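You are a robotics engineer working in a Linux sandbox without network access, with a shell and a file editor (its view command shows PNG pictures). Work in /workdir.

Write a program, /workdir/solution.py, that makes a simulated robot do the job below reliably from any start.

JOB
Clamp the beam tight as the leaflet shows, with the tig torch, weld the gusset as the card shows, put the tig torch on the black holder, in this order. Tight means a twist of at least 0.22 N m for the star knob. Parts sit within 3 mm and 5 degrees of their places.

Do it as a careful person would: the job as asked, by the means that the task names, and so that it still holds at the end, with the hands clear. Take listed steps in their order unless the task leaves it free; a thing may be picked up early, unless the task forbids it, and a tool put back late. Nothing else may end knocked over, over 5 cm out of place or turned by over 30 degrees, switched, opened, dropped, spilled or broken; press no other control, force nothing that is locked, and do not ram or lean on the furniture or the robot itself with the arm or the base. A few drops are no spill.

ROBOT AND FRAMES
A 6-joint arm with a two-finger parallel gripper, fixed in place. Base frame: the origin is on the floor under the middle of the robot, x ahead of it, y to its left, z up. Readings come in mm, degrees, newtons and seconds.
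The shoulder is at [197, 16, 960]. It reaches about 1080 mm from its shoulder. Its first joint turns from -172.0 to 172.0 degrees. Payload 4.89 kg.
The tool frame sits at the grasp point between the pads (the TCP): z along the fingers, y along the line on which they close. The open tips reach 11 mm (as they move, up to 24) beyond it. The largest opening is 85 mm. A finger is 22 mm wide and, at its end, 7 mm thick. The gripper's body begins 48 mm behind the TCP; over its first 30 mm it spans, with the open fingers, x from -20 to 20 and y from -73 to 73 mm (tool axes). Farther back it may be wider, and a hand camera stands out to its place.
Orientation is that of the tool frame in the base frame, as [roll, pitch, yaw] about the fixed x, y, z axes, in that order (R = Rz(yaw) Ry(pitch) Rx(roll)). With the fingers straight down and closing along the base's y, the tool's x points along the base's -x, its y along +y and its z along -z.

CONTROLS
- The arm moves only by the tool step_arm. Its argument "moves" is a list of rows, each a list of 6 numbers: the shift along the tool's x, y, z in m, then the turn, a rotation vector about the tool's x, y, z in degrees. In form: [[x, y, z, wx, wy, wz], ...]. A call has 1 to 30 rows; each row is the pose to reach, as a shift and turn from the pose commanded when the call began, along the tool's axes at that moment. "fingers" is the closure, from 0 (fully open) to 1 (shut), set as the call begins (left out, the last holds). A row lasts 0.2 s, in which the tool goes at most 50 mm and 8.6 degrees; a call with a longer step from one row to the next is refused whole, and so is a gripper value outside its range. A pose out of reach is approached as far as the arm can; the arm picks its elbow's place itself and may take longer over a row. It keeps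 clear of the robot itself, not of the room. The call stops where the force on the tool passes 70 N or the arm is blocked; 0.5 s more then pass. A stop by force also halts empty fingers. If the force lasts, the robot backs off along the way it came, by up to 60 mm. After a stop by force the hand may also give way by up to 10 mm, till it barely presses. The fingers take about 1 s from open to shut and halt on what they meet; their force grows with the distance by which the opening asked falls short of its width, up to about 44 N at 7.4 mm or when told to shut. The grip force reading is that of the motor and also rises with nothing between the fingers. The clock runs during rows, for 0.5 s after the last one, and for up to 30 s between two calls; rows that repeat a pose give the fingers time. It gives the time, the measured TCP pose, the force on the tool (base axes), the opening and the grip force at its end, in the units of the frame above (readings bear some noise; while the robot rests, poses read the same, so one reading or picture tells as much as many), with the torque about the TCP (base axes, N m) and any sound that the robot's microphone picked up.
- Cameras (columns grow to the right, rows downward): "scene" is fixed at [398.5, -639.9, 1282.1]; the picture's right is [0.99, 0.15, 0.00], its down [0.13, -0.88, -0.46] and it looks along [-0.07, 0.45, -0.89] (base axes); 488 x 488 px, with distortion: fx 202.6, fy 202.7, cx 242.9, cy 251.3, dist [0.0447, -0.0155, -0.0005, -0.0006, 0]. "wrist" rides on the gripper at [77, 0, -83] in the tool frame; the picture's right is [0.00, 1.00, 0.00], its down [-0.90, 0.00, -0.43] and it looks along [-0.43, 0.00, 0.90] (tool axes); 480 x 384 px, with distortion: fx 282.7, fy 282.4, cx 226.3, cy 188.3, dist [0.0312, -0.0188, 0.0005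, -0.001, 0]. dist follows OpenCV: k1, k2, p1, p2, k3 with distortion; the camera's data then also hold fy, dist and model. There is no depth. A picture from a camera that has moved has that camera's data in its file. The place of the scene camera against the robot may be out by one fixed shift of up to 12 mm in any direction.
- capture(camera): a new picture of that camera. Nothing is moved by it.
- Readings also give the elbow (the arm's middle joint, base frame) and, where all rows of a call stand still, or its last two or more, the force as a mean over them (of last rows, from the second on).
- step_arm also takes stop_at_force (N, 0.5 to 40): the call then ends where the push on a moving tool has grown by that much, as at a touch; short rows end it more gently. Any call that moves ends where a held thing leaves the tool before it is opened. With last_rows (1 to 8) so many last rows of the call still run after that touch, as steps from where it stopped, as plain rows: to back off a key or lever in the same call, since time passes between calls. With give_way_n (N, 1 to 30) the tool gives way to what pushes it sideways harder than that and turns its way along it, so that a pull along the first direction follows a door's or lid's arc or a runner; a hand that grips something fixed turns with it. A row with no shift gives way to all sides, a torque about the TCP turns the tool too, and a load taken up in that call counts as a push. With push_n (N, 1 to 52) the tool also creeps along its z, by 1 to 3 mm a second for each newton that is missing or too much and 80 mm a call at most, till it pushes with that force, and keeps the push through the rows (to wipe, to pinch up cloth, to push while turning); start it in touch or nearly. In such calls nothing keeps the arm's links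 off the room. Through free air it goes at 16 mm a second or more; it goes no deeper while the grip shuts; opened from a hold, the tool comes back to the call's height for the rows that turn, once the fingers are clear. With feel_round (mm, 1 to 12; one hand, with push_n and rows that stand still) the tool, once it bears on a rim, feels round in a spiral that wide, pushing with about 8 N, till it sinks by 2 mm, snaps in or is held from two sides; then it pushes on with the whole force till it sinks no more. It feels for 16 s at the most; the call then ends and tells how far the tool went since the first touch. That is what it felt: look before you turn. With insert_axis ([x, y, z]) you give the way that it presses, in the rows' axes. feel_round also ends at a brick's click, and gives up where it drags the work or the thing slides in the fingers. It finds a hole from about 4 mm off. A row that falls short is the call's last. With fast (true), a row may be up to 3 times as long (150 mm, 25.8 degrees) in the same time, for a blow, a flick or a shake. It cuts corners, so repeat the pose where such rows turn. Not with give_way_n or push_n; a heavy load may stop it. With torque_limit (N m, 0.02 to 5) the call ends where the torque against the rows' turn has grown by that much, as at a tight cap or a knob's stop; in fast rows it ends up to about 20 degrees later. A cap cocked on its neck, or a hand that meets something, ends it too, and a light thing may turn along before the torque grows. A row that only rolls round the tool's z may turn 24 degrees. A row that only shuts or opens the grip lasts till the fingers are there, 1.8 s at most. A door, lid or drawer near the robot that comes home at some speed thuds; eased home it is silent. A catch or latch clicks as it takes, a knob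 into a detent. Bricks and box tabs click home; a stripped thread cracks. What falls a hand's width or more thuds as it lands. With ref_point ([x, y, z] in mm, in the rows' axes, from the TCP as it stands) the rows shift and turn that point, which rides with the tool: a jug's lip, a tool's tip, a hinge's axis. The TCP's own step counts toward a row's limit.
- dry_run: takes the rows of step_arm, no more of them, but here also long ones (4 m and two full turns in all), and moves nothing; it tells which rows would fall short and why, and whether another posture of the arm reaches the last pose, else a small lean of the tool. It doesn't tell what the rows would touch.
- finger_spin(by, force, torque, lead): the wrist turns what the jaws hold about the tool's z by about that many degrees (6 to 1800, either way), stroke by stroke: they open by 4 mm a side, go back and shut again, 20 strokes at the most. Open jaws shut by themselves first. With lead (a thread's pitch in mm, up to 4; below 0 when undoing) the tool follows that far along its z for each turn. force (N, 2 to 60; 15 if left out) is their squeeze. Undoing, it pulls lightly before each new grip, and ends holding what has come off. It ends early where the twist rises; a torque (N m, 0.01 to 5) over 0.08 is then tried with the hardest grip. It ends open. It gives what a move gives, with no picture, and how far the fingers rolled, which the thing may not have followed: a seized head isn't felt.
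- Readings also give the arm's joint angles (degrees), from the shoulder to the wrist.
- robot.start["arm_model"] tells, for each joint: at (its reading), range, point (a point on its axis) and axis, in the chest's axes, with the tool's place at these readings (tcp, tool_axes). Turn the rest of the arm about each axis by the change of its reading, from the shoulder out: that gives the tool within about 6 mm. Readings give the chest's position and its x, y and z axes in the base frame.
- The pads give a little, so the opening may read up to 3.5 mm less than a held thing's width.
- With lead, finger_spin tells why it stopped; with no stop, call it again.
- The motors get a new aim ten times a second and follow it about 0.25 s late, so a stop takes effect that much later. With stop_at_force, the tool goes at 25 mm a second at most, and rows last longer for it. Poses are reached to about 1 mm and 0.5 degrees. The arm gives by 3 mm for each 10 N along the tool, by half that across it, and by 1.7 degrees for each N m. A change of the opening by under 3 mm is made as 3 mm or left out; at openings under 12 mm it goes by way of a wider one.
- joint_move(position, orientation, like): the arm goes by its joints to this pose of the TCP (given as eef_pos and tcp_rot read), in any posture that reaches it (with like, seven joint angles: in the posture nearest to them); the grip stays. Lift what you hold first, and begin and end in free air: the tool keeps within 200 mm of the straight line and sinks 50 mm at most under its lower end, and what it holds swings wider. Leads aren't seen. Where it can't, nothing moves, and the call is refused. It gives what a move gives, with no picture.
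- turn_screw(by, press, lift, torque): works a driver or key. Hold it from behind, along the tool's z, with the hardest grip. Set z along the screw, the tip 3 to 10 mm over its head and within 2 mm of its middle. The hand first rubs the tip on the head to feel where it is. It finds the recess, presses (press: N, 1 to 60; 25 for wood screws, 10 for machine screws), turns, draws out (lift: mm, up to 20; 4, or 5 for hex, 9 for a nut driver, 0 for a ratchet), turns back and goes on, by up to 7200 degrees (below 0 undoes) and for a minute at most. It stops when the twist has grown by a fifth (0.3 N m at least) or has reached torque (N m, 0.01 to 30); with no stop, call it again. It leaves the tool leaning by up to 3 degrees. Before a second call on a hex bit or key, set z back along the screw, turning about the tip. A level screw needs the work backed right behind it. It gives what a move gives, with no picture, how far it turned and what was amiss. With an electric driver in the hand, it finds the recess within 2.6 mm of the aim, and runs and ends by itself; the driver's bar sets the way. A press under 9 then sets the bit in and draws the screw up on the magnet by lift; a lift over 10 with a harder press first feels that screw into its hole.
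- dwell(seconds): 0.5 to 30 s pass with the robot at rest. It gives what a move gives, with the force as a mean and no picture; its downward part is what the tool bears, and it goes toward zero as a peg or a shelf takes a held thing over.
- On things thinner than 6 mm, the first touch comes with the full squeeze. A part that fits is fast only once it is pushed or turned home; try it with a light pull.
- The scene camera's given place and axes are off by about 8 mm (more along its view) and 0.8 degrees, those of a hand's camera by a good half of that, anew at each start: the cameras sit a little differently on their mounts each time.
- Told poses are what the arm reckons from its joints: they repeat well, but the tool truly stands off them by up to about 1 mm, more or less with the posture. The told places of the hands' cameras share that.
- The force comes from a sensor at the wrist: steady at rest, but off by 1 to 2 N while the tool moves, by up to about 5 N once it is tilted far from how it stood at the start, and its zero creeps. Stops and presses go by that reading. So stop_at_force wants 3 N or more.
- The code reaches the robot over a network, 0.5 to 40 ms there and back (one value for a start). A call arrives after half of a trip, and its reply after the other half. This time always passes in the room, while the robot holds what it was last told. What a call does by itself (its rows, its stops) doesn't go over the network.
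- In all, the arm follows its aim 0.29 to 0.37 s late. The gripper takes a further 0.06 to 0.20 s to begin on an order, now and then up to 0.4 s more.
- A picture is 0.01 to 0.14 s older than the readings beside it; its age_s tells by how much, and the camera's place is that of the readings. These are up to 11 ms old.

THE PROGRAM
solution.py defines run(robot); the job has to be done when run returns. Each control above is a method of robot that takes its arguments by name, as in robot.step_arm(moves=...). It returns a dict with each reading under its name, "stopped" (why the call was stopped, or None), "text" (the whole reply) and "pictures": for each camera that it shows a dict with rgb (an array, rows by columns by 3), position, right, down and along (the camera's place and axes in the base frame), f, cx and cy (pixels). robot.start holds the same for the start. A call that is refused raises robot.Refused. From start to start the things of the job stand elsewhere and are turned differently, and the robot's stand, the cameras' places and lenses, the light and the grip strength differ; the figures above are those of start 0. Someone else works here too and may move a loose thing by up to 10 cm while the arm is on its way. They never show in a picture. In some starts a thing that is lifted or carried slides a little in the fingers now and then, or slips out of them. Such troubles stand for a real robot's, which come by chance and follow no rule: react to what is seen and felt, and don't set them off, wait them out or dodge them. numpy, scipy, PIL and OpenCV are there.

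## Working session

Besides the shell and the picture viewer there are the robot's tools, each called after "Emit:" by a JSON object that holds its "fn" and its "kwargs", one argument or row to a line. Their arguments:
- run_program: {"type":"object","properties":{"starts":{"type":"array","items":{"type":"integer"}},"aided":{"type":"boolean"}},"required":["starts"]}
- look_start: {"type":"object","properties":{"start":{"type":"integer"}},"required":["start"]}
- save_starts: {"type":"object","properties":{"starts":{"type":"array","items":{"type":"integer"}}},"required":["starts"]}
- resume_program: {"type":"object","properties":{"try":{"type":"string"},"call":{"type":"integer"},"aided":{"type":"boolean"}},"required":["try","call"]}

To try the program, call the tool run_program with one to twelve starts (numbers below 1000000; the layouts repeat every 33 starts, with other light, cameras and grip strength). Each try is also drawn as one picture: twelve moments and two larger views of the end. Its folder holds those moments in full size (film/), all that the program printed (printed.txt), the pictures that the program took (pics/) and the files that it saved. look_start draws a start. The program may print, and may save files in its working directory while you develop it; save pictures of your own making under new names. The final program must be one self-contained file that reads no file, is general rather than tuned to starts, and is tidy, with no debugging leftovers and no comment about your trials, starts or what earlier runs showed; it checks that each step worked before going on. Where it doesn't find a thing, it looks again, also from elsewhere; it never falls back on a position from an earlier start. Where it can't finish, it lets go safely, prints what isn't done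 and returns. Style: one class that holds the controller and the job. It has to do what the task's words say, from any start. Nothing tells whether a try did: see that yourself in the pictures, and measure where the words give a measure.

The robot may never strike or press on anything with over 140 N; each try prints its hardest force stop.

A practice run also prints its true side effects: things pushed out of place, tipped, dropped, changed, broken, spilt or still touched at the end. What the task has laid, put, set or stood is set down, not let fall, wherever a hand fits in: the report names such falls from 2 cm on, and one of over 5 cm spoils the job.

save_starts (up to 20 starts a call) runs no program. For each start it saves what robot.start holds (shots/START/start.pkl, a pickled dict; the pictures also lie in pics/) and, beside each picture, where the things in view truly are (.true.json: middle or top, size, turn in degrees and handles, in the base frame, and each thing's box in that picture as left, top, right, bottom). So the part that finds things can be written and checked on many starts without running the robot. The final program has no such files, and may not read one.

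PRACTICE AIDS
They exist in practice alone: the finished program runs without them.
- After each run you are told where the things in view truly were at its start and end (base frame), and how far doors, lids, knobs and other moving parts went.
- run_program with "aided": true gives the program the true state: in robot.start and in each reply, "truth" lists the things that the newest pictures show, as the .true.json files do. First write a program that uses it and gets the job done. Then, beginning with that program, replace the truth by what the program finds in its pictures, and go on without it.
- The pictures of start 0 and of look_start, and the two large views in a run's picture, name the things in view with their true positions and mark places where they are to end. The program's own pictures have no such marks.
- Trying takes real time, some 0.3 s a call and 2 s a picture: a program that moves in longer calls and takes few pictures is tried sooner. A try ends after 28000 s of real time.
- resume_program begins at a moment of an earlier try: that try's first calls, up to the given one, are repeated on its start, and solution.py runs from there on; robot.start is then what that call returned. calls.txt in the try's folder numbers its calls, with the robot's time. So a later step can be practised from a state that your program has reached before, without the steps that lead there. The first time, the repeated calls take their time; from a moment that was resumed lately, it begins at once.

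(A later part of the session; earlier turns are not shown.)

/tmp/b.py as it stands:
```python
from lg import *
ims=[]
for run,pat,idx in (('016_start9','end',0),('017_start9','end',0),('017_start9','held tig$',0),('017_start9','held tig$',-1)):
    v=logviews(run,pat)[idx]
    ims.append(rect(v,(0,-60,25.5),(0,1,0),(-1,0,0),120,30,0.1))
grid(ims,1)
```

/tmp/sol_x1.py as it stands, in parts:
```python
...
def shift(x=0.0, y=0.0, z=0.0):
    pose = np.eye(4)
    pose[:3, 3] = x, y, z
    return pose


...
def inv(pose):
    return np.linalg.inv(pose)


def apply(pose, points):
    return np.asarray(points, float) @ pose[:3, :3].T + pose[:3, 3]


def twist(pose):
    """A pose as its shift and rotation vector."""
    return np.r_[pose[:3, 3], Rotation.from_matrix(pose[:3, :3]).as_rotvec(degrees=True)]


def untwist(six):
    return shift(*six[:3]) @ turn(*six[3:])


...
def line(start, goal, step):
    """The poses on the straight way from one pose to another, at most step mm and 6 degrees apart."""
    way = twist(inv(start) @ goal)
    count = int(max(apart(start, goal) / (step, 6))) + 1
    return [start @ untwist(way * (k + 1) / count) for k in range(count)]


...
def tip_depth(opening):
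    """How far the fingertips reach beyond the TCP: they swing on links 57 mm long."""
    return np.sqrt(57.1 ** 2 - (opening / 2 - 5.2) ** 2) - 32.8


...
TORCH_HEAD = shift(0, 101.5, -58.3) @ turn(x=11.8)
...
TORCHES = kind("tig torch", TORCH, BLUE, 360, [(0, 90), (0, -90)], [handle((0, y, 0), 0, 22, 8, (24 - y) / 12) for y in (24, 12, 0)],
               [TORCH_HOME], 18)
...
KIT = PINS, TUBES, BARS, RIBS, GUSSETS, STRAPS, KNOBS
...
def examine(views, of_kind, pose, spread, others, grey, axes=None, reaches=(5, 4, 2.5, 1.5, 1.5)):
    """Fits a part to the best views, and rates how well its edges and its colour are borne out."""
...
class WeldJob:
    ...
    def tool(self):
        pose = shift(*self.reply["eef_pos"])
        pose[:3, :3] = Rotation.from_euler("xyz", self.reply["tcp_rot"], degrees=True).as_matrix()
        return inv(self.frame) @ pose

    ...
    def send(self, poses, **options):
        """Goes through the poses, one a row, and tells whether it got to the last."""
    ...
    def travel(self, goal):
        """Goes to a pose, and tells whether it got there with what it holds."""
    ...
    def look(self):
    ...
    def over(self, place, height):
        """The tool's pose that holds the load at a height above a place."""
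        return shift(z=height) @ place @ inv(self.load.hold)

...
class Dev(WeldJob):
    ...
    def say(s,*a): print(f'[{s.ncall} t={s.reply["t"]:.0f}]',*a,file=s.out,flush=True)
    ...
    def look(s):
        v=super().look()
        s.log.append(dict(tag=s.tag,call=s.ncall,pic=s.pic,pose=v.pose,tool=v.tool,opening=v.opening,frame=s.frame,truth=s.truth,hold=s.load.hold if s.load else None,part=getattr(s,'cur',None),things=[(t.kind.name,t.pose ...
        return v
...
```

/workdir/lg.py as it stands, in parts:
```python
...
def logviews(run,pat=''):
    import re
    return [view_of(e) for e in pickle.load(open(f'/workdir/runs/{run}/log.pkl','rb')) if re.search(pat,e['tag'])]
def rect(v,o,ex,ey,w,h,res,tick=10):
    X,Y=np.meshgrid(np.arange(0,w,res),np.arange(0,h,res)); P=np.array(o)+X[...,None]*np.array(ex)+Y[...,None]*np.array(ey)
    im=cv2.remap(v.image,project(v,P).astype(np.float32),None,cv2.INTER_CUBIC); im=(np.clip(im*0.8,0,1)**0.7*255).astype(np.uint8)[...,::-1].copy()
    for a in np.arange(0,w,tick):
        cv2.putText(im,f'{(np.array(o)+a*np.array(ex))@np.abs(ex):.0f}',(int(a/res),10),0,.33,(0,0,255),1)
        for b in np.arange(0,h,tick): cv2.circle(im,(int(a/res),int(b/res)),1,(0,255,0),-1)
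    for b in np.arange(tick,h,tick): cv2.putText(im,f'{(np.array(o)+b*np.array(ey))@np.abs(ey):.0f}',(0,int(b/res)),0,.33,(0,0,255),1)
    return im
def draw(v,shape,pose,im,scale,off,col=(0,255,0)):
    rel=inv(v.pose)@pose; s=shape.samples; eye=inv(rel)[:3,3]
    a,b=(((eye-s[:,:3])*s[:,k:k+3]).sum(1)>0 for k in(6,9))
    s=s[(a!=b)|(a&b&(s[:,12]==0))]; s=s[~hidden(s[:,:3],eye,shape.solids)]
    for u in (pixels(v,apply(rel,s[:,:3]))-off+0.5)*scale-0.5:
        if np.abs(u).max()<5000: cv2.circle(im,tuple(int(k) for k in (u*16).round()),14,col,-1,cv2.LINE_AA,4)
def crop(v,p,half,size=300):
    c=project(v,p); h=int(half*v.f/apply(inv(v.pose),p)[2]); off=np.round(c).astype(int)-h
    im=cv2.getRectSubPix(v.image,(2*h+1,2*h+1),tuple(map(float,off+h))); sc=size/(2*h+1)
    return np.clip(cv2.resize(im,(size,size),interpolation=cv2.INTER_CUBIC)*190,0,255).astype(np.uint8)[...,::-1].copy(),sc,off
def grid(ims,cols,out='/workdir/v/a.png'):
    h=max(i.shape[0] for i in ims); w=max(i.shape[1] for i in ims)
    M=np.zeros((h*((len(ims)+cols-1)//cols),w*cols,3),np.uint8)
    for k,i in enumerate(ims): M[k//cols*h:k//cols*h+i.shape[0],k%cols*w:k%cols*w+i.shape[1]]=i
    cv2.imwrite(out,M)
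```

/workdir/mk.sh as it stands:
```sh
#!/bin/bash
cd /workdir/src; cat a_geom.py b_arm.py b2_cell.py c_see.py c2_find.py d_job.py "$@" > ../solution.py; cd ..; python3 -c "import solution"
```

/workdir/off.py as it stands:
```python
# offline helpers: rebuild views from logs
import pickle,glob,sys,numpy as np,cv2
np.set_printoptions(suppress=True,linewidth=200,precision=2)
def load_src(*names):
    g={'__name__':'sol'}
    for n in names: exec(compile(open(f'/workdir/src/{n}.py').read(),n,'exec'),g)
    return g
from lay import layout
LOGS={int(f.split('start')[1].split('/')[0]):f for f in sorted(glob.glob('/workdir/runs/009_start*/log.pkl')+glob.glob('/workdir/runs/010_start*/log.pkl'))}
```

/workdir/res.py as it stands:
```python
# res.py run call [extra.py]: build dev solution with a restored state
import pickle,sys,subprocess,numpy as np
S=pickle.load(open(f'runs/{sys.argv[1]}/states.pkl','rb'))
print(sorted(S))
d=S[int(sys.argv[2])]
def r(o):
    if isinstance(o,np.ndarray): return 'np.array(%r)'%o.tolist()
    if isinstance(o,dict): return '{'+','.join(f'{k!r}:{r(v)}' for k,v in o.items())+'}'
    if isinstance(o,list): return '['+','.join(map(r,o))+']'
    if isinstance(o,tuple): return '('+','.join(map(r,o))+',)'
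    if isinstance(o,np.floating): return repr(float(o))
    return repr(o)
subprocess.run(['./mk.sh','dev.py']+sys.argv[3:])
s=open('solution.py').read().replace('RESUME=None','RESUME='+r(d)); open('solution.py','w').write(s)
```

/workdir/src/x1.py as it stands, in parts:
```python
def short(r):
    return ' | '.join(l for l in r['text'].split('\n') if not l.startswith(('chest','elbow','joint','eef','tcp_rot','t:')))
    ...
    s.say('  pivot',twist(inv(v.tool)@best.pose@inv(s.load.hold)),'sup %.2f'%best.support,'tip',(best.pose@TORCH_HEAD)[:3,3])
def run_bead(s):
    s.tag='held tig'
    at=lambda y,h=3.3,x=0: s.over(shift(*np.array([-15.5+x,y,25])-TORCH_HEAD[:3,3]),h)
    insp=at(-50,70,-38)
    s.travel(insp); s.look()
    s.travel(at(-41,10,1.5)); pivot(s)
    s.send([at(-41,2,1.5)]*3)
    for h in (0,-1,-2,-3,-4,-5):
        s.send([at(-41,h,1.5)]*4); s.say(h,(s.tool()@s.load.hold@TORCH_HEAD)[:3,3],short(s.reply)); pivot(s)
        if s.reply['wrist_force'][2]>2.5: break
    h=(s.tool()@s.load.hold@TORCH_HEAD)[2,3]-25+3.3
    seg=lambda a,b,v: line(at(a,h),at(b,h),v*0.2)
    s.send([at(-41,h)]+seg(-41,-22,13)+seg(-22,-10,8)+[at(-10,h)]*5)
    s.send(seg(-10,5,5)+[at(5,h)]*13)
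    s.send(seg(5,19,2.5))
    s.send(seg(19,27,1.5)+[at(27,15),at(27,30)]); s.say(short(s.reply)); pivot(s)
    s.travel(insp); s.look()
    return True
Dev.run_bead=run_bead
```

View /workdir/v/a.png

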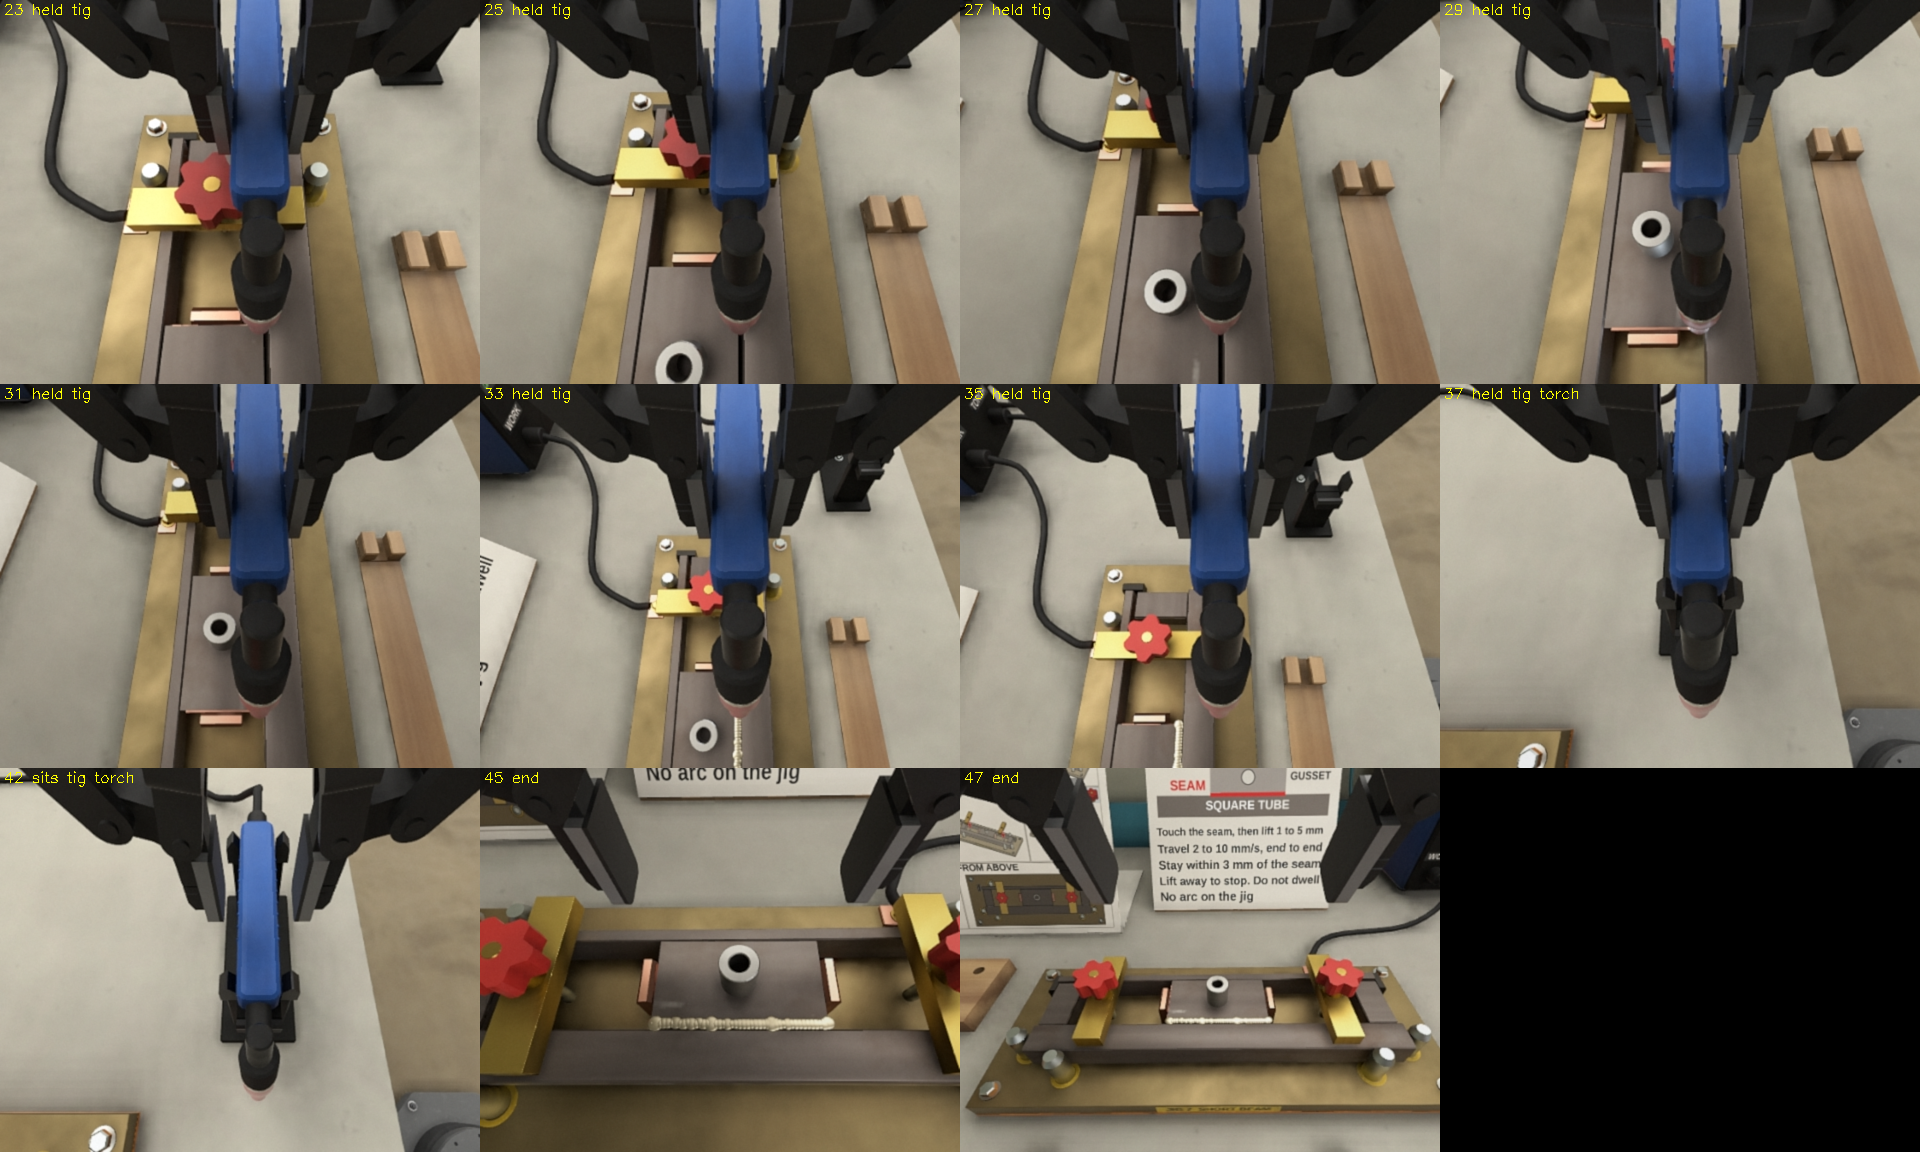

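```bash
cd /workdir && cp /tmp/b.py tb.py && python3 tb.py && echo ok
```

```text
ok
```

View /workdir/v/a.png

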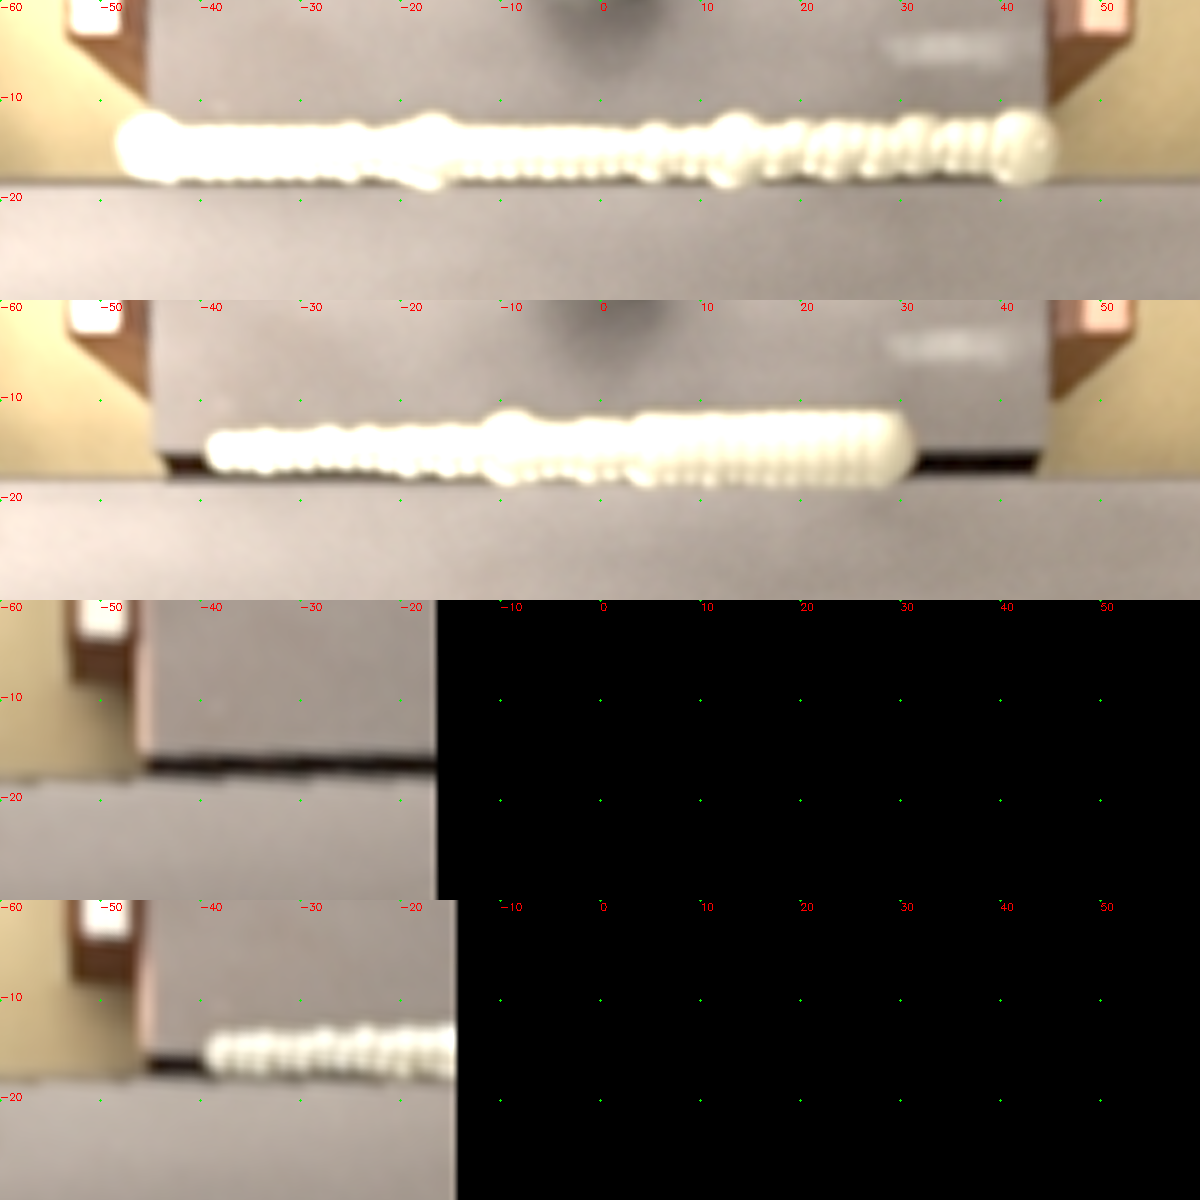

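```bash
cd /workdir && grep -E "=====|held|lower" runs/013_start9/dev.txt | cut -c1-130 | sed -n 16,50p; sed -n 110,140p src/c2_find.py; cat > tb.py <<'E'
from lg import *
KINDS={k.name:k for k in KIT+(TORCHES,)}
ims=[]
seen=set()
for v in logviews('013_start9','held'):
    k=KINDS[v.tag[5:]]
    if k.name in seen: continue
    seen.add(k.name)
    pose=v.tool@v.hold
    im,sc,off=crop(v,apply(v.tool,(0,0,18)),42,440)
    draw(v,k.shape,pose,im,sc,off)
    ims.append(im)
grid(ims,4)
E
python3 tb.py
```

```text
[136 t=218] ===== pin [ -50.5 -130. ]
[146 t=238]   held d[-0.  -0.5  0.9 -0.2 -0.  -0. ] sup 0.68 col 0.76 seen 34  w 16.0
[148 t=242]   lower True [-0.  -0.1  0.6 -0.2 -0.   0.3]
[151 t=245] ===== square tube [-29.   0.]
[165 t=268]   held d[-0.   0.3 -2.1  0.6  0.  -0. ] sup 0.56 col 0.81 seen 96 CHANGED w 24.9
[167 t=275]   lower True [-0.1  0.1 -2.   0.1  0.2 -0. ]
[170 t=278] ===== flat bar [37.5  0. ]
[184 t=301]   held d[ 0.   0.4 -2.3  0.7 -0.   0. ] sup 0.58 col 0.73 seen 52 CHANGED w 8.0
[186 t=308]   lower True [-0.3 -0.3 -4.   0.   0.1  0.3]
[189 t=311] ===== rib [  8.5 145. ]
[198 t=324]   held d[-0.   1.4 -2.  -1.   0.  -0. ] sup 0.66 col 0.66 seen 50 CHANGED w 24.9
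[200 t=330]   lower True [-0.   0.3 -1.8 -0.3  0.1 -0. ]
[203 t=334] ===== rib [   8.5 -145. ]
[213 t=355]   held d[ 0.   2.5 -1.6 -1.3 -0.   0. ] sup 0.69 col 0.70 seen 47 CHANGED w 24.9
[215 t=361]   lower True [ 0.3  0.3 -1.1  0.2 -0.  -0. ]
[227 t=381] ===== gusset [8.5 0. ]
[236 t=399]   held d[-0.   1.2 -0.7  0.6  0.  -0. ] sup 0.48 col 0.35 seen 104  w 19.9
[238 t=403]   lower True [-0.4  0.2  0.  -0.  -0.1 -0.1]
[241 t=406] ===== strap [  8.5 105. ]
[251 t=427]   held d[ 0.   1.1 -0.7  0.1 -0.   0. ] sup 0.73 col 0.69 seen 78  w 22.0
[253 t=432]   lower True [ 0.3 -0.1  0.4 -0.2 -0.1 -0.2]
[256 t=436] ===== strap [   8.5 -105. ]
[265 t=453]   held d[ 0.   1.2 -0.8  0.1 -0.   0. ] sup 0.75 col 0.72 seen 78  w 22.0
[267 t=458]   lower True [ 0.4  0.   0.4  0.1 -0.3  0.1]
[270 t=462] ===== star knob [  8.5 105. ]
[279 t=475]   held d[ 0.3 -0.5 -1.5  1.2  0.7  0. ] sup 0.59 col 0.61 seen 73 CHANGED w 35.1
[281 t=478]   lower True [ 0.3 -0.9  6.3  0.2 -0.3  0.1]
[282 t=478]    reply step_arm t: 483.5 | eef_pos: [710.0, 105.1, 836.1] | tcp_rot: [179.9, 1.9, 179.7] | wrist_force: [-0.7, -0.1,
[300 t=716] ===== star knob [   8.5 -105. ]
[309 t=731]   held d[-0.8  1.4 -1.7 -1.3 -0.7  0. ] sup 0.58 col 0.64 seen 73 CHANGED w 35.1
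[311 t=733]   lower True [-0.9  1.6  6.3 -0.1  0.2 -0. ]
[312 t=733]    reply step_arm t: 739.4 | eef_pos: [710.5, -104.4, 836.3] | tcp_rot: [-179.8, 1.2, 60.4] | wrist_force: [0.0, 0.2, 
[330 t=984] ===== weld
[344 t=1009]   held d[-0.  -0.5  1.3  0.2 -0.  -0. ] sup 0.33 col 0.86 seen 147  w 22.0
[348 t=1020]   held d[ 0.   2.9 -0.1  3.6 -0.   0. ] sup 0.14 col 0.59 seen 151  w 22.0
    middle, inner = apply(pose, of_kind.middle), apply(pose, of_kind.inner)
    pieces = [inner[of_kind.inner[:, 1] * side > 120] for side in (1, -1)] if of_kind.long else []
    views = [views[k] for k in best_views(views, inner, 5 - len(pieces)).union(*(best_views(views, p, 3) for p in pieces))]
    blockers = [planes for shape in others for planes, (lo, hi) in zip(shape.solids, shape.bounds)
                if np.maximum(lo - middle, middle - hi).max() < of_kind.reach + 70]
    fit = fit_pose(views, of_kind.shape, pose, shift(*middle) if axes is None else axes, spread, blockers, reaches)
    top = apply(fit.pose, of_kind.inner[inner[:, 2] >= np.percentile(inner[:, 2], 75 * (of_kind is PINS))])
    colours = [sample(v.image, project(v, top)[None])[0][clear_of(v, top, blockers)] for v in views]
    fit.colour = likeness(np.vstack(colours + [np.zeros((1, 3))]), of_kind.colour, grey).mean()
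    fit.merit = (fit.seen > 15) * fit.support * (0.5 + fit.colour)
    fit.sure = fit.merit > 0.42
    return fit


def leeway(of_kind, pose, rise=0.0, rock=0.0):
    """How far a part may be off a pose: three shifts and three turns."""
    swing = min(150 / of_kind.reach, 10)
    return [3, 3, rise, rock * swing, rock * swing, 0 if of_kind is PINS and tilt(pose) < 10 else swing]


def slid(views, shape, pose):
    """The pose of a long part, moved along its length to where its ends show best."""
    ends = shape_of(shape.samples[np.abs(shape.samples[:, 1]) > 145], shape.solids, shape.corners)
    views = [views[k] for y in (-160, 160) for k in best_views(views, apply(pose, [(0, y - 20, 12), (0, y + 20, 12)]), 3)]
    fits = [fit_pose(views, ends, pose @ shift(y=y), pose, [0, 4, 0, 0, 0, 0], reaches=(4, 2, 1.5)) for y in range(-24, 25, 6)]
    return max(fits, key=lambda f: f.support).pose


def refined(views, of_kind, pose, others, grey):
    """The fit of a part as it lies on the level, or tilted where that is clearly better."""
    level = examine(views, of_kind, pose, leeway(of_kind, pose, 1.0), others, grey)
```

View /workdir/v/a.png

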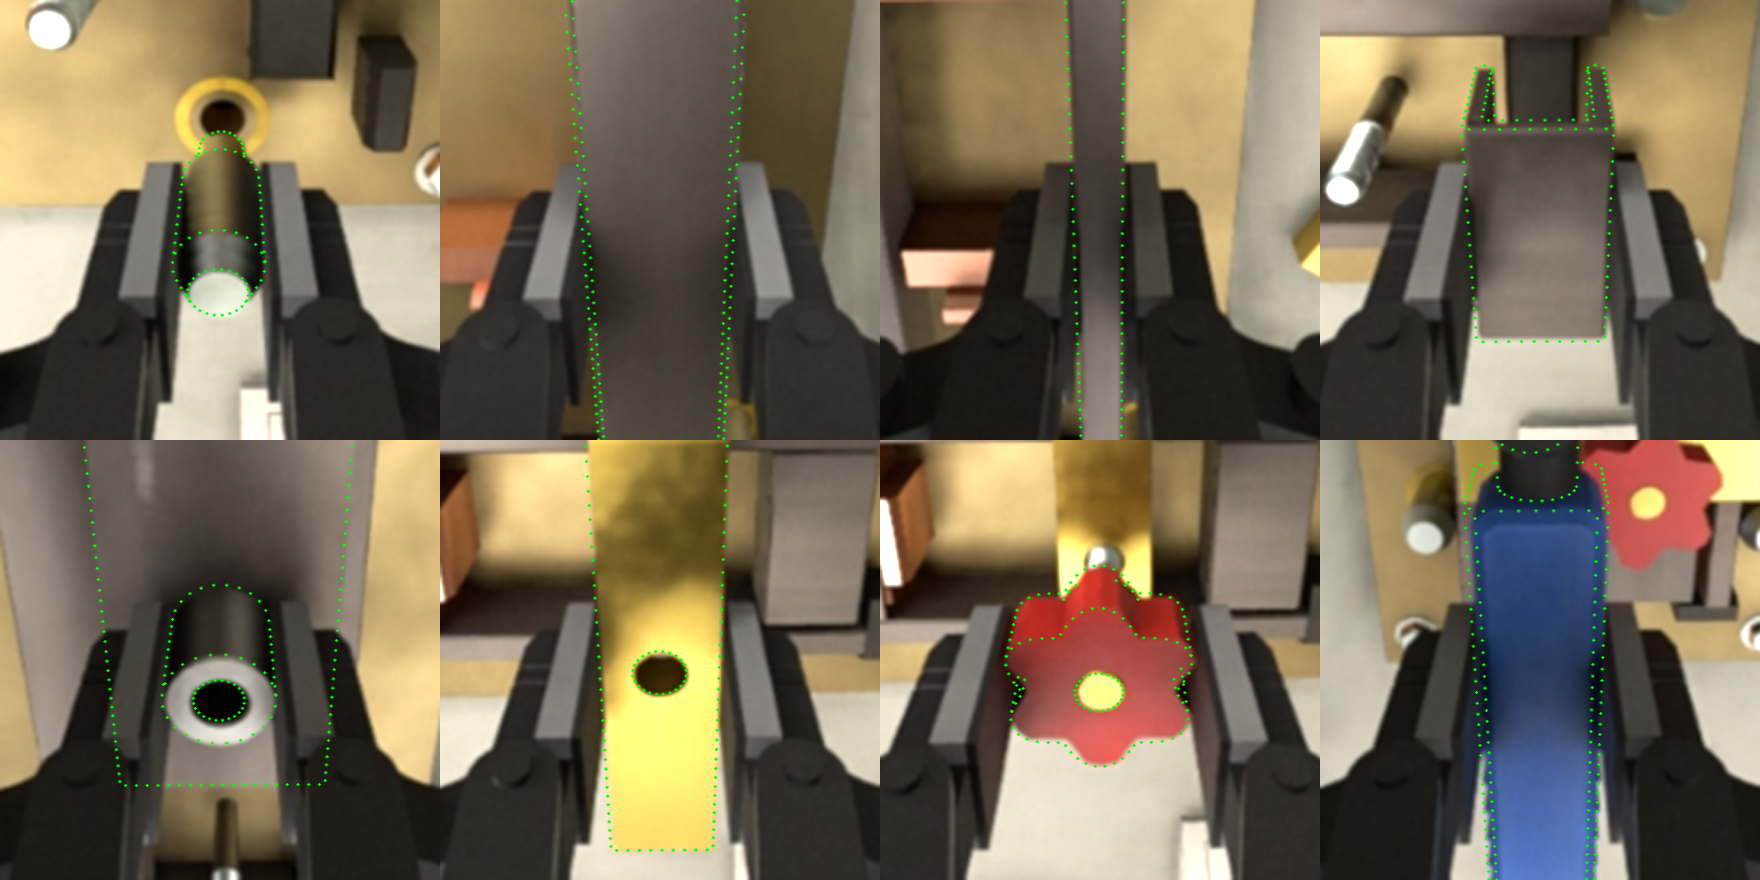

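```bash
cd /workdir && sed -n '/===== star knob \[  8.5 105/,/===== star knob \[   8.5 -105/p' runs/013_start9/dev.txt | sed -e 's/joint angles.*chest axes[^|]*|//' | cut -c1-520; cat > tb.py <<'E'
from lg import *
np.set_printoptions(suppress=True,precision=1,linewidth=200)
KINDS={k.name:k for k in KIT+(TORCHES,)}
seen=set()
for v in logviews('013_start9','held'):
    k=KINDS[v.tag[5:]]
    if k.name in seen: continue
    seen.add(k.name); print(k.name)
    for d in ([0]*6,[0,0,2,0,0,0],[0,0,5,0,0,0],[3,0,0,0,0,0],[0,0,0,0,5,0],[-2,0,3,0,-8,0]):
        pad=v.tool@shift(z=tip_depth(22)-8)
        pose=pad@inv(untwist(np.array(d,float)))@inv(pad)@v.tool@v.hold
        still=examine([v],k,pose,[0,0,0.01,0,0,0],(),np.ones(3),pad,(1.5,))
        out=[]
        for sp in ([0.05 if k.long else 0.7,0,0.3 if k.long else 1.5,0,3,0],):
            f=examine([v],k,pose,sp,(),np.ones(3),pad,(12,9,6,4,2.5,1.5))
            out.append(f"{twist(inv(pad)@f.pose@inv(pose)@pad)[[0,2,4]]} {f.support:.2f}")
        print('  ',np.array(d)[[0,2,4]],f'still {still.support:.2f}',*out)
E
python3 tb.py
```

```text
[270 t=462] ===== star knob [  8.5 105. ]
[270 t=462] plan  star knob [ -97.8 -185.4  -18.    48.7    0. ] c0.4 lean 0/0 skew 0 open 49/43 0s
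[273 t=465]   hover star knob d[-0.1 -0.2  0.   0.   0.   0.2] sup 0.59 col 0.79 seen 104
[277 t=471]   take True 35.1 hold dev [ 0.2 -0.  -0.2 -0.   0.  -0. ]
[279 t=475]   held d[ 0.3 -0.5 -1.5  1.2  0.7  0. ] sup 0.59 col 0.61 seen 73 CHANGED w 35.1
[281 t=478]    felt at [ 1.  -0.4 10.3] F [ 0.4 -0.  -0.3] T [2. 4. 0.]
[281 t=478]   lower True [ 0.3 -0.9  6.3  0.2 -0.3  0.1]
[282 t=478]    reply step_arm t: 483.5 | eef_pos: [710.0, 105.1, 836.1] | tcp_rot: [179.9, 1.9, 179.7] | wrist_force: [-0.7, -0.1, 0.5] | mean force: [-0.8, -0.2, 7.4] | wrist_torque: [0.04, -0.03, -0.01] | width: 35.1 | grip_force: 22.7 |  stopped in row 3: it sank and bears again, or is held from two sides; the commanded pose is now the measured one
[283 t=484]    reply finger_spin t: 551.4 | eef_pos: [709.4, 105.1, 831.2] | tcp_rot: [179.0, -1.6, 29.7] | wrist_force: [0.0, -0.3, -0.1] | mean force: [0.07, -0.25, -0.2] | wrist_torque: [0.03, 0.02, 0.0] | width: 52.8 | grip_force: 0.1 |  fingers rolled: 1050.0 | strokes: 7
[285 t=552]    reply finger_spin t: 617.8 | eef_pos: [710.4, 105.1, 827.6] | tcp_rot: [-179.6, 1.5, 29.5] | wrist_force: [0.4, -0.5, -0.1] | mean force: [0.39, -0.62, -0.32] | wrist_torque: [0.07, 0.1, -0.01] | width: 51.7 | grip_force: 0.1 |  fingers rolled: 900.0 | strokes: 6
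[287 t=619]    reply finger_spin t: 644.7 | eef_pos: [710.2, 105.0, 827.0] | tcp_rot: [-178.9, 0.6, 91.9] | wrist_force: [-0.1, -0.1, -0.4] | mean force: [-0.16, 0.01, -0.56] | wrist_torque: [-0.01, 0.02, 0.0] | width: 51.7 | grip_force: 0.1 |  fingers rolled: 131.0 | strokes: 3 | stopped: the twist at the wrist rose to the torque asked for
[289 t=646]    reply finger_spin t: 658.1 | eef_pos: [710.1, 106.7, 826.6] | tcp_rot: [-179.8, 1.3, 91.2] | wrist_force: [0.2, 0.7, -0.1] | mean force: [-0.08, 0.56, -0.35] | wrist_torque: [-0.11, 0.07, 0.0] | width: 51.7 | grip_force: 0.1 |  fingers rolled: 0.0 | strokes: 2 | stopped: the twist at the wrist rose to the torque asked for
[291 t=659]    reply finger_spin t: 671.9 | eef_pos: [710.0, 106.7, 826.5] | tcp_rot: [-180.0, 1.3, 90.7] | wrist_force: [0.3, 0.0, 0.0] | mean force: [0.35, 0.09, -0.16] | wrist_torque: [-0.01, 0.07, -0.01] | width: 51.7 | grip_force: 0.1 |  fingers rolled: 0.0 | strokes: 2 | stopped: the twist at the wrist rose to the torque asked for
[293 t=673]    reply finger_spin t: 685.6 | eef_pos: [710.0, 106.6, 826.5] | tcp_rot: [180.0, 1.3, 90.9] | wrist_force: [0.6, -0.2, -0.4] | mean force: [0.58, -0.31, -0.42] | wrist_torque: [0.01, 0.12, -0.01] | width: 51.7 | grip_force: 0.0 |  fingers rolled: 0.0 | strokes: 2 | stopped: the twist at the wrist rose to the torque asked for
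[295 t=686]    reply finger_spin t: 699.1 | eef_pos: [710.0, 106.8, 826.5] | tcp_rot: [180.0, 1.3, 91.0] | wrist_force: [0.5, -0.1, -0.5] | mean force: [0.37, -0.23, -0.45] | wrist_torque: [0.0, 0.12, -0.01] | width: 51.7 | grip_force: 0.0 |  fingers rolled: 0.0 | strokes: 2 | stopped: the twist at the wrist rose to the torque asked for
[297 t=700]    reply finger_spin t: 712.5 | eef_pos: [710.0, 106.6, 826.5] | tcp_rot: [180.0, 1.3, 90.9] | wrist_force: [0.7, -0.1, -0.5] | mean force: [0.81, -0.48, -0.52] | wrist_torque: [-0.01, 0.14, -0.01] | width: 51.7 | grip_force: 0.1 |  fingers rolled: 0.0 | strokes: 2 | stopped: the twist at the wrist rose to the torque asked for
[300 t=716]   SITS True d[ 0.3 -0.5 -1.5  1.2  0.7  0. ] sup 0.59 col 0.61 seen 73
[300 t=716] ===== star knob [   8.5 -105. ]
pin
   [0 0 0] still 0.46 [-0.1 -0.5  0.3] 0.66
   [0 2 0] still 0.15 [0.3 1.  0.1] 0.66
   [0 5 0] still 0.18 [ 0.8  3.3 -0.3] 0.64
   [3 0 0] still 0.14 [0.9 1.7 1.4] 0.57
   [0 0 5] still 0.19 [ 0.  -0.7  5.1] 0.66
   [-2  3 -8] still 0.14 [-0.4  0.5 -8.2] 0.61
square tube
   [0 0 0] still 0.34 [-0.   0.1 -2.2] 0.44
   [0 2 0] still 0.34 [-0.   0.1 -3.8] 0.43
   [0 5 0] still 0.24 [-0.   0.1 -6.1] 0.39
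   [3 0 0] still 0.34 [-0.   0.1 -2.2] 0.46
   [0 0 5] still 0.43 [-0.   0.1  2.7] 0.45
   [-2  3 -8] still 0.20 [ -0.    0.1 -12.3] 0.42
flat bar
   [0 0 0] still 0.37 [-0.   0.1 -8.4] 0.54
   [0 2 0] still 0.23 [-0.   0.1 -9. ] 0.52
   [0 5 0] still 0.25 [ -0.    0.1 -10. ] 0.45
   [3 0 0] still 0.38 [-0.   0.  -2.4] 0.52
   [0 0 5] still 0.47 [-0.   0.  -4.9] 0.61
   [-2  3 -8] still 0.49 [ -0.    0.1 -11.2] 0.42
rib
   [0 0 0] still 0.32 [-0.5  0.5  2. ] 0.59
   [0 2 0] still 0.41 [-0.   2.   2.3] 0.57
   [0 5 0] still 0.33 [0.5 4.4 3.1] 0.52
   [3 0 0] still 0.32 [0.9 2.1 1.3] 0.65
   [0 0 5] still 0.33 [-0.7  0.7  6.7] 0.60
   [-2  3 -8] still 0.44 [-0.1  0.8 -3.1] 0.47
gusset
   [0 0 0] still 0.28 [-0.9  0.5 -0.5] 0.47
   [0 2 0] still 0.33 [-0.9  2.4 -0.5] 0.47
   [0 5 0] still 0.14 [-0.8  5.  -0.2] 0.43
   [3 0 0] still 0.14 [ 1.8  0.9 -0.6] 0.46
   [0 0 5] still 0.22 [-0.9  0.5  4.4] 0.48
   [-2  3 -8] still 0.17 [-1.5  2.8  5. ] 0.33
strap
   [0 0 0] still 0.46 [-0.9  0.5  0.1] 0.72
   [0 2 0] still 0.37 [-0.8  2.2  0.3] 0.71
   [0 5 0] still 0.14 [-0.5  4.8  0.6] 0.68
   [3 0 0] still 0.30 [ 0.6  2.1 -0.4] 0.62
   [0 0 5] still 0.34 [-1.   0.5  5. ] 0.72
   [-2  3 -8] still 0.26 [-1.7  1.8 -6.6] 0.55
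star knob
   [0 0 0] still 0.47 [-0.3  0.7  1.3] 0.57
   [0 2 0] still 0.18 [-0.   2.4  1.3] 0.56
   [0 5 0] still 0.10 [0.4 5.  1.3] 0.54
   [3 0 0] still 0.08 [0.9 2.7 0.5] 0.58
   [0 0 5] still 0.28 [-0.3  0.7  5.7] 0.57
   [-2  3 -8] still 0.26 [-0.3  1.8 -5.1] 0.47
tig torch
   [0 0 0] still 0.37 [-0.5 -1.   0.2] 0.33
   [0 2 0] still 0.31 [-0.4  0.   0. ] 0.33
   [0 5 0] still 0.27 [-0.2  1.9 -0.3] 0.32
   [3 0 0] still 0.27 [ 1.2 -1.3 -2.6] 0.30
   [0 0 5] still 0.24 [-1.4 -2.6  2.3] 0.29
   [-2  3 -8] still 0.27 [-1.9 -0.  -2.8] 0.32
```

```bash
cd /workdir && python3 - <<'E'
s=open('src/x1.py').read()
s=s[:s.index('def run_bead')]+'''def run_bead(s):
    s.tag='held tig'
    at=lambda y,h=3.3,x=0: s.over(shift(*np.array([-15.5+x,y,25])-TORCH_HEAD[:3,3]),h)
    insp=at(52,45,-35)
    s.travel(insp); s.look()
    s.travel(at(-43,10,1.5)); F=[]
    for h in range(4,-4,-1):
        s.send([at(-43,h,1.5)]*4); F.append(s.reply['mean force'][2]); s.say(h,(s.tool()@s.load.hold@TORCH_HEAD)[:3,3],F[-1])
        if F[-1]>np.median(F)+1: break
    h=(s.tool()@s.load.hold@TORCH_HEAD)[2,3]-25+3.3
    seg=lambda a,b,v,x=0: line(at(a,h,x),at(b,h,x),v*0.2)
    s.send([at(-43,h)]+seg(-43,-32,6)+[at(-32,h)]*8+seg(-32,-20,6))
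    s.send([at(-20,h)]*18+seg(-20,-8,6))
    s.send([at(-8,h)]*30); s.send([at(-8,h)]*20); s.say(short(s.reply))
    s.send(seg(-8,4,6)+seg(4,24,22)+seg(24,30,6))
    s.send(seg(30,45,6,4.5)+[at(45,15,4.5),at(45,30,4.5)]); s.say(short(s.reply))
    s.travel(insp); s.look()
    return True
Dev.run_bead=run_bead
'''
open('src/x1.py','w').write(s)
E
python3 res.py 013_start9 330 x1.py
```

```text
[66, 80, 94, 108, 122, 136, 151, 170, 189, 203, 227, 241, 256, 270, 300, 330]
```

Emit:
{"fn": "resume_program", "kwargs": {
  "try": "013_start9",
  "call": 330,
  "aided": true
}}

```text
start 9: the program ran to its end; ended at 1076 s after 44 calls; force stops 0; side effects: none; picture: runs/018_start9/film.png
truly, at the start (base frame, mm): locating pin middle [804.0, 477.0, 762.0], turned 162.0 degrees; locating pin middle [618.0, 221.0, 762.0], turned -121.0 degrees; locating pin middle [749.0, 419.0, 762.0], turned -177.0 degrees; locating pin middle [564.0, 259.0, 762.0], turned 32.0 degrees; locating pin middle [611.0, 121.0, 762.0], turned 32.0 degrees; locating pin middle [855.0, 110.0, 762.0], turned 140.0 degrees; short square tube middle [517.0, 18.0, 752.0], turned -88.0 degrees; flat bar middle [575.0, 20.0, 756.0], turned -90.0 degrees; channel rib middle [678.0, 477.0, 752.0], turned -95.0 degrees; channel rib middle [784.0, 224.0, 752.0], turned 176.0 degrees; gusset middle [540.0, 348.0, 753.0], turned 87.0 degrees; clamp strap middle [848.0, -79.0, 746.0], turned -120.0 degrees; clamp strap middle [715.0, -310.0, 746.0], turned 137.0 degrees; star knob middle [838.0, -252.0, 752.0], turned 107.0 degrees; star knob middle [604.0, -186.0, 752.0], turned -11.0 degrees; tig torch middle [545.0, -297.0, 805.0], turned -90.0 degrees
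truly, at the end (base frame, mm): locating pin middle [651.0, -130.0, 767.0], turned 50.0 degrees; locating pin middle [673.0, 169.0, 767.0], turned -129.0 degrees; locating pin middle [651.0, 130.0, 767.0], turned 100.0 degrees; locating pin middle [673.0, -169.0, 767.0], turned -42.0 degrees; locating pin middle [752.0, -130.0, 767.0], turned 63.0 degrees; locating pin middle [752.0, 130.0, 767.0], turned 12.0 degrees; short square tube middle [672.0, 0.0, 770.0], turned -90.0 degrees; flat bar middle [740.0, 1.0, 770.0], turned -90.0 degrees; channel rib middle [709.0, -145.0, 770.0], turned 90.0 degrees; channel rib middle [709.0, 145.0, 770.0], turned -90.0 degrees; gusset middle [711.0, 0.0, 792.0], turned 90.0 degrees; clamp strap middle [711.0, 105.0, 789.0], turned 90.0 degrees; clamp strap middle [711.0, -105.0, 789.0], turned -90.0 degrees; star knob middle [710.0, -105.0, 808.0], turned -157.0 degrees; star knob middle [710.0, 105.0, 808.0], turned 24.0 degrees; tig torch middle [546.0, -298.0, 805.0], turned -90.0 degrees
The beam is clamped, the gusset is welded and the tig torch is on its holder.
```

```bash
cd /workdir && cut -c1-220 runs/018_start9/dev.txt | sed -n 4,16p; cat > tb.py <<'E'
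from lg import *
ims=[]
for run,pat,idx in (('018_start9','end',0),('018_start9','held tig$',0),('018_start9','held tig$',-1)):
    v=logviews(run,pat)[idx]
    ims.append(rect(v,(-3,-60,25.5),(0,1,0),(-1,0,0),120,25,0.1))
grid(ims,1)
v=logviews('018_start9','end')[0]
for t in v.truth:
    if t['name'] in('gusset','star knob','flat bar'): print(t)
print([t['name'] for t in v.truth])
E
python3 tb.py
```

```text
[12 t=1005]   take True 22.0 hold dev [-0.3  0.  -0.1  0.  -0.  -0. ]
[16 t=1012] 4 [-13.9 -42.9  29.6] -2.54
[17 t=1013] 3 [-14.3 -43.   28. ] -2.68
[18 t=1015] 2 [-14.2 -43.2  27.1] -2.49
[19 t=1016] 1 [-14.1 -43.1  26.1] -2.43
[20 t=1017] 0 [-14.1 -42.8  25.6] -2.48
[21 t=1019] -1 [-13.3 -43.1  24.3] -1.93
[22 t=1020] -2 [-13.9 -42.1  24.2] 0.64
[26 t=1044] wrist_force: [0.2, -0.7, -3.0] | mean force: [0.37, -0.59, -2.78] | wrist_torque: [0.13, 0.06, -0.01] | width: 22.0 | grip_force: 22.7
[28 t=1052] wrist_force: [0.6, -0.8, -3.6] | wrist_torque: [0.11, 0.11, -0.03] | width: 22.0 | grip_force: 23.1
[32 t=1057]   held d[-0.  -0.9  1.2  0.1  0.   0. ] sup 0.36 col 0.84 seen 146  w 22.0
[34 t=1062]    felt at [ 0.1 -0.1  3.8] F [ 0.4  0.1 -2.4] T [ 0. 10. -2.]
[34 t=1062]   lower True [ 0.  -0.1 -0.2  0.  -0.  -0. ]
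{'name': 'flat bar', 'centre': [740.0, 1.0, 770.0], 'size': [320.0, 8.0, 25.0], 'yaw': -90.0, 'tilt': 0, 'foot_top_z': [758.0, 783.0]}
{'name': 'gusset', 'centre': [711.0, 0.0, 792.0], 'size': [90.0, 48.0, 26.0], 'yaw': 90.0, 'tilt': 0, 'foot_top_z': [779.0, 805.0]}
{'name': 'star knob', 'centre': [710.0, -105.0, 808.0], 'size': [35.0, 35.0, 25.0], 'yaw': -157.0, 'tilt': 0, 'foot_top_z': [795.0, 820.0]}
{'name': 'star knob', 'centre': [710.0, 105.0, 808.0], 'size': [35.0, 35.0, 25.0], 'yaw': 24.0, 'tilt': 0, 'foot_top_z': [795.0, 820.0]}
['locating pin', 'locating pin', 'locating pin', 'locating pin', 'locating pin', 'short square tube', 'flat bar', 'channel rib', 'channel rib', 'gusset', 'clamp strap', 'clamp strap', 'star knob', 'star knob', 'tig torch', 'black holder']
```

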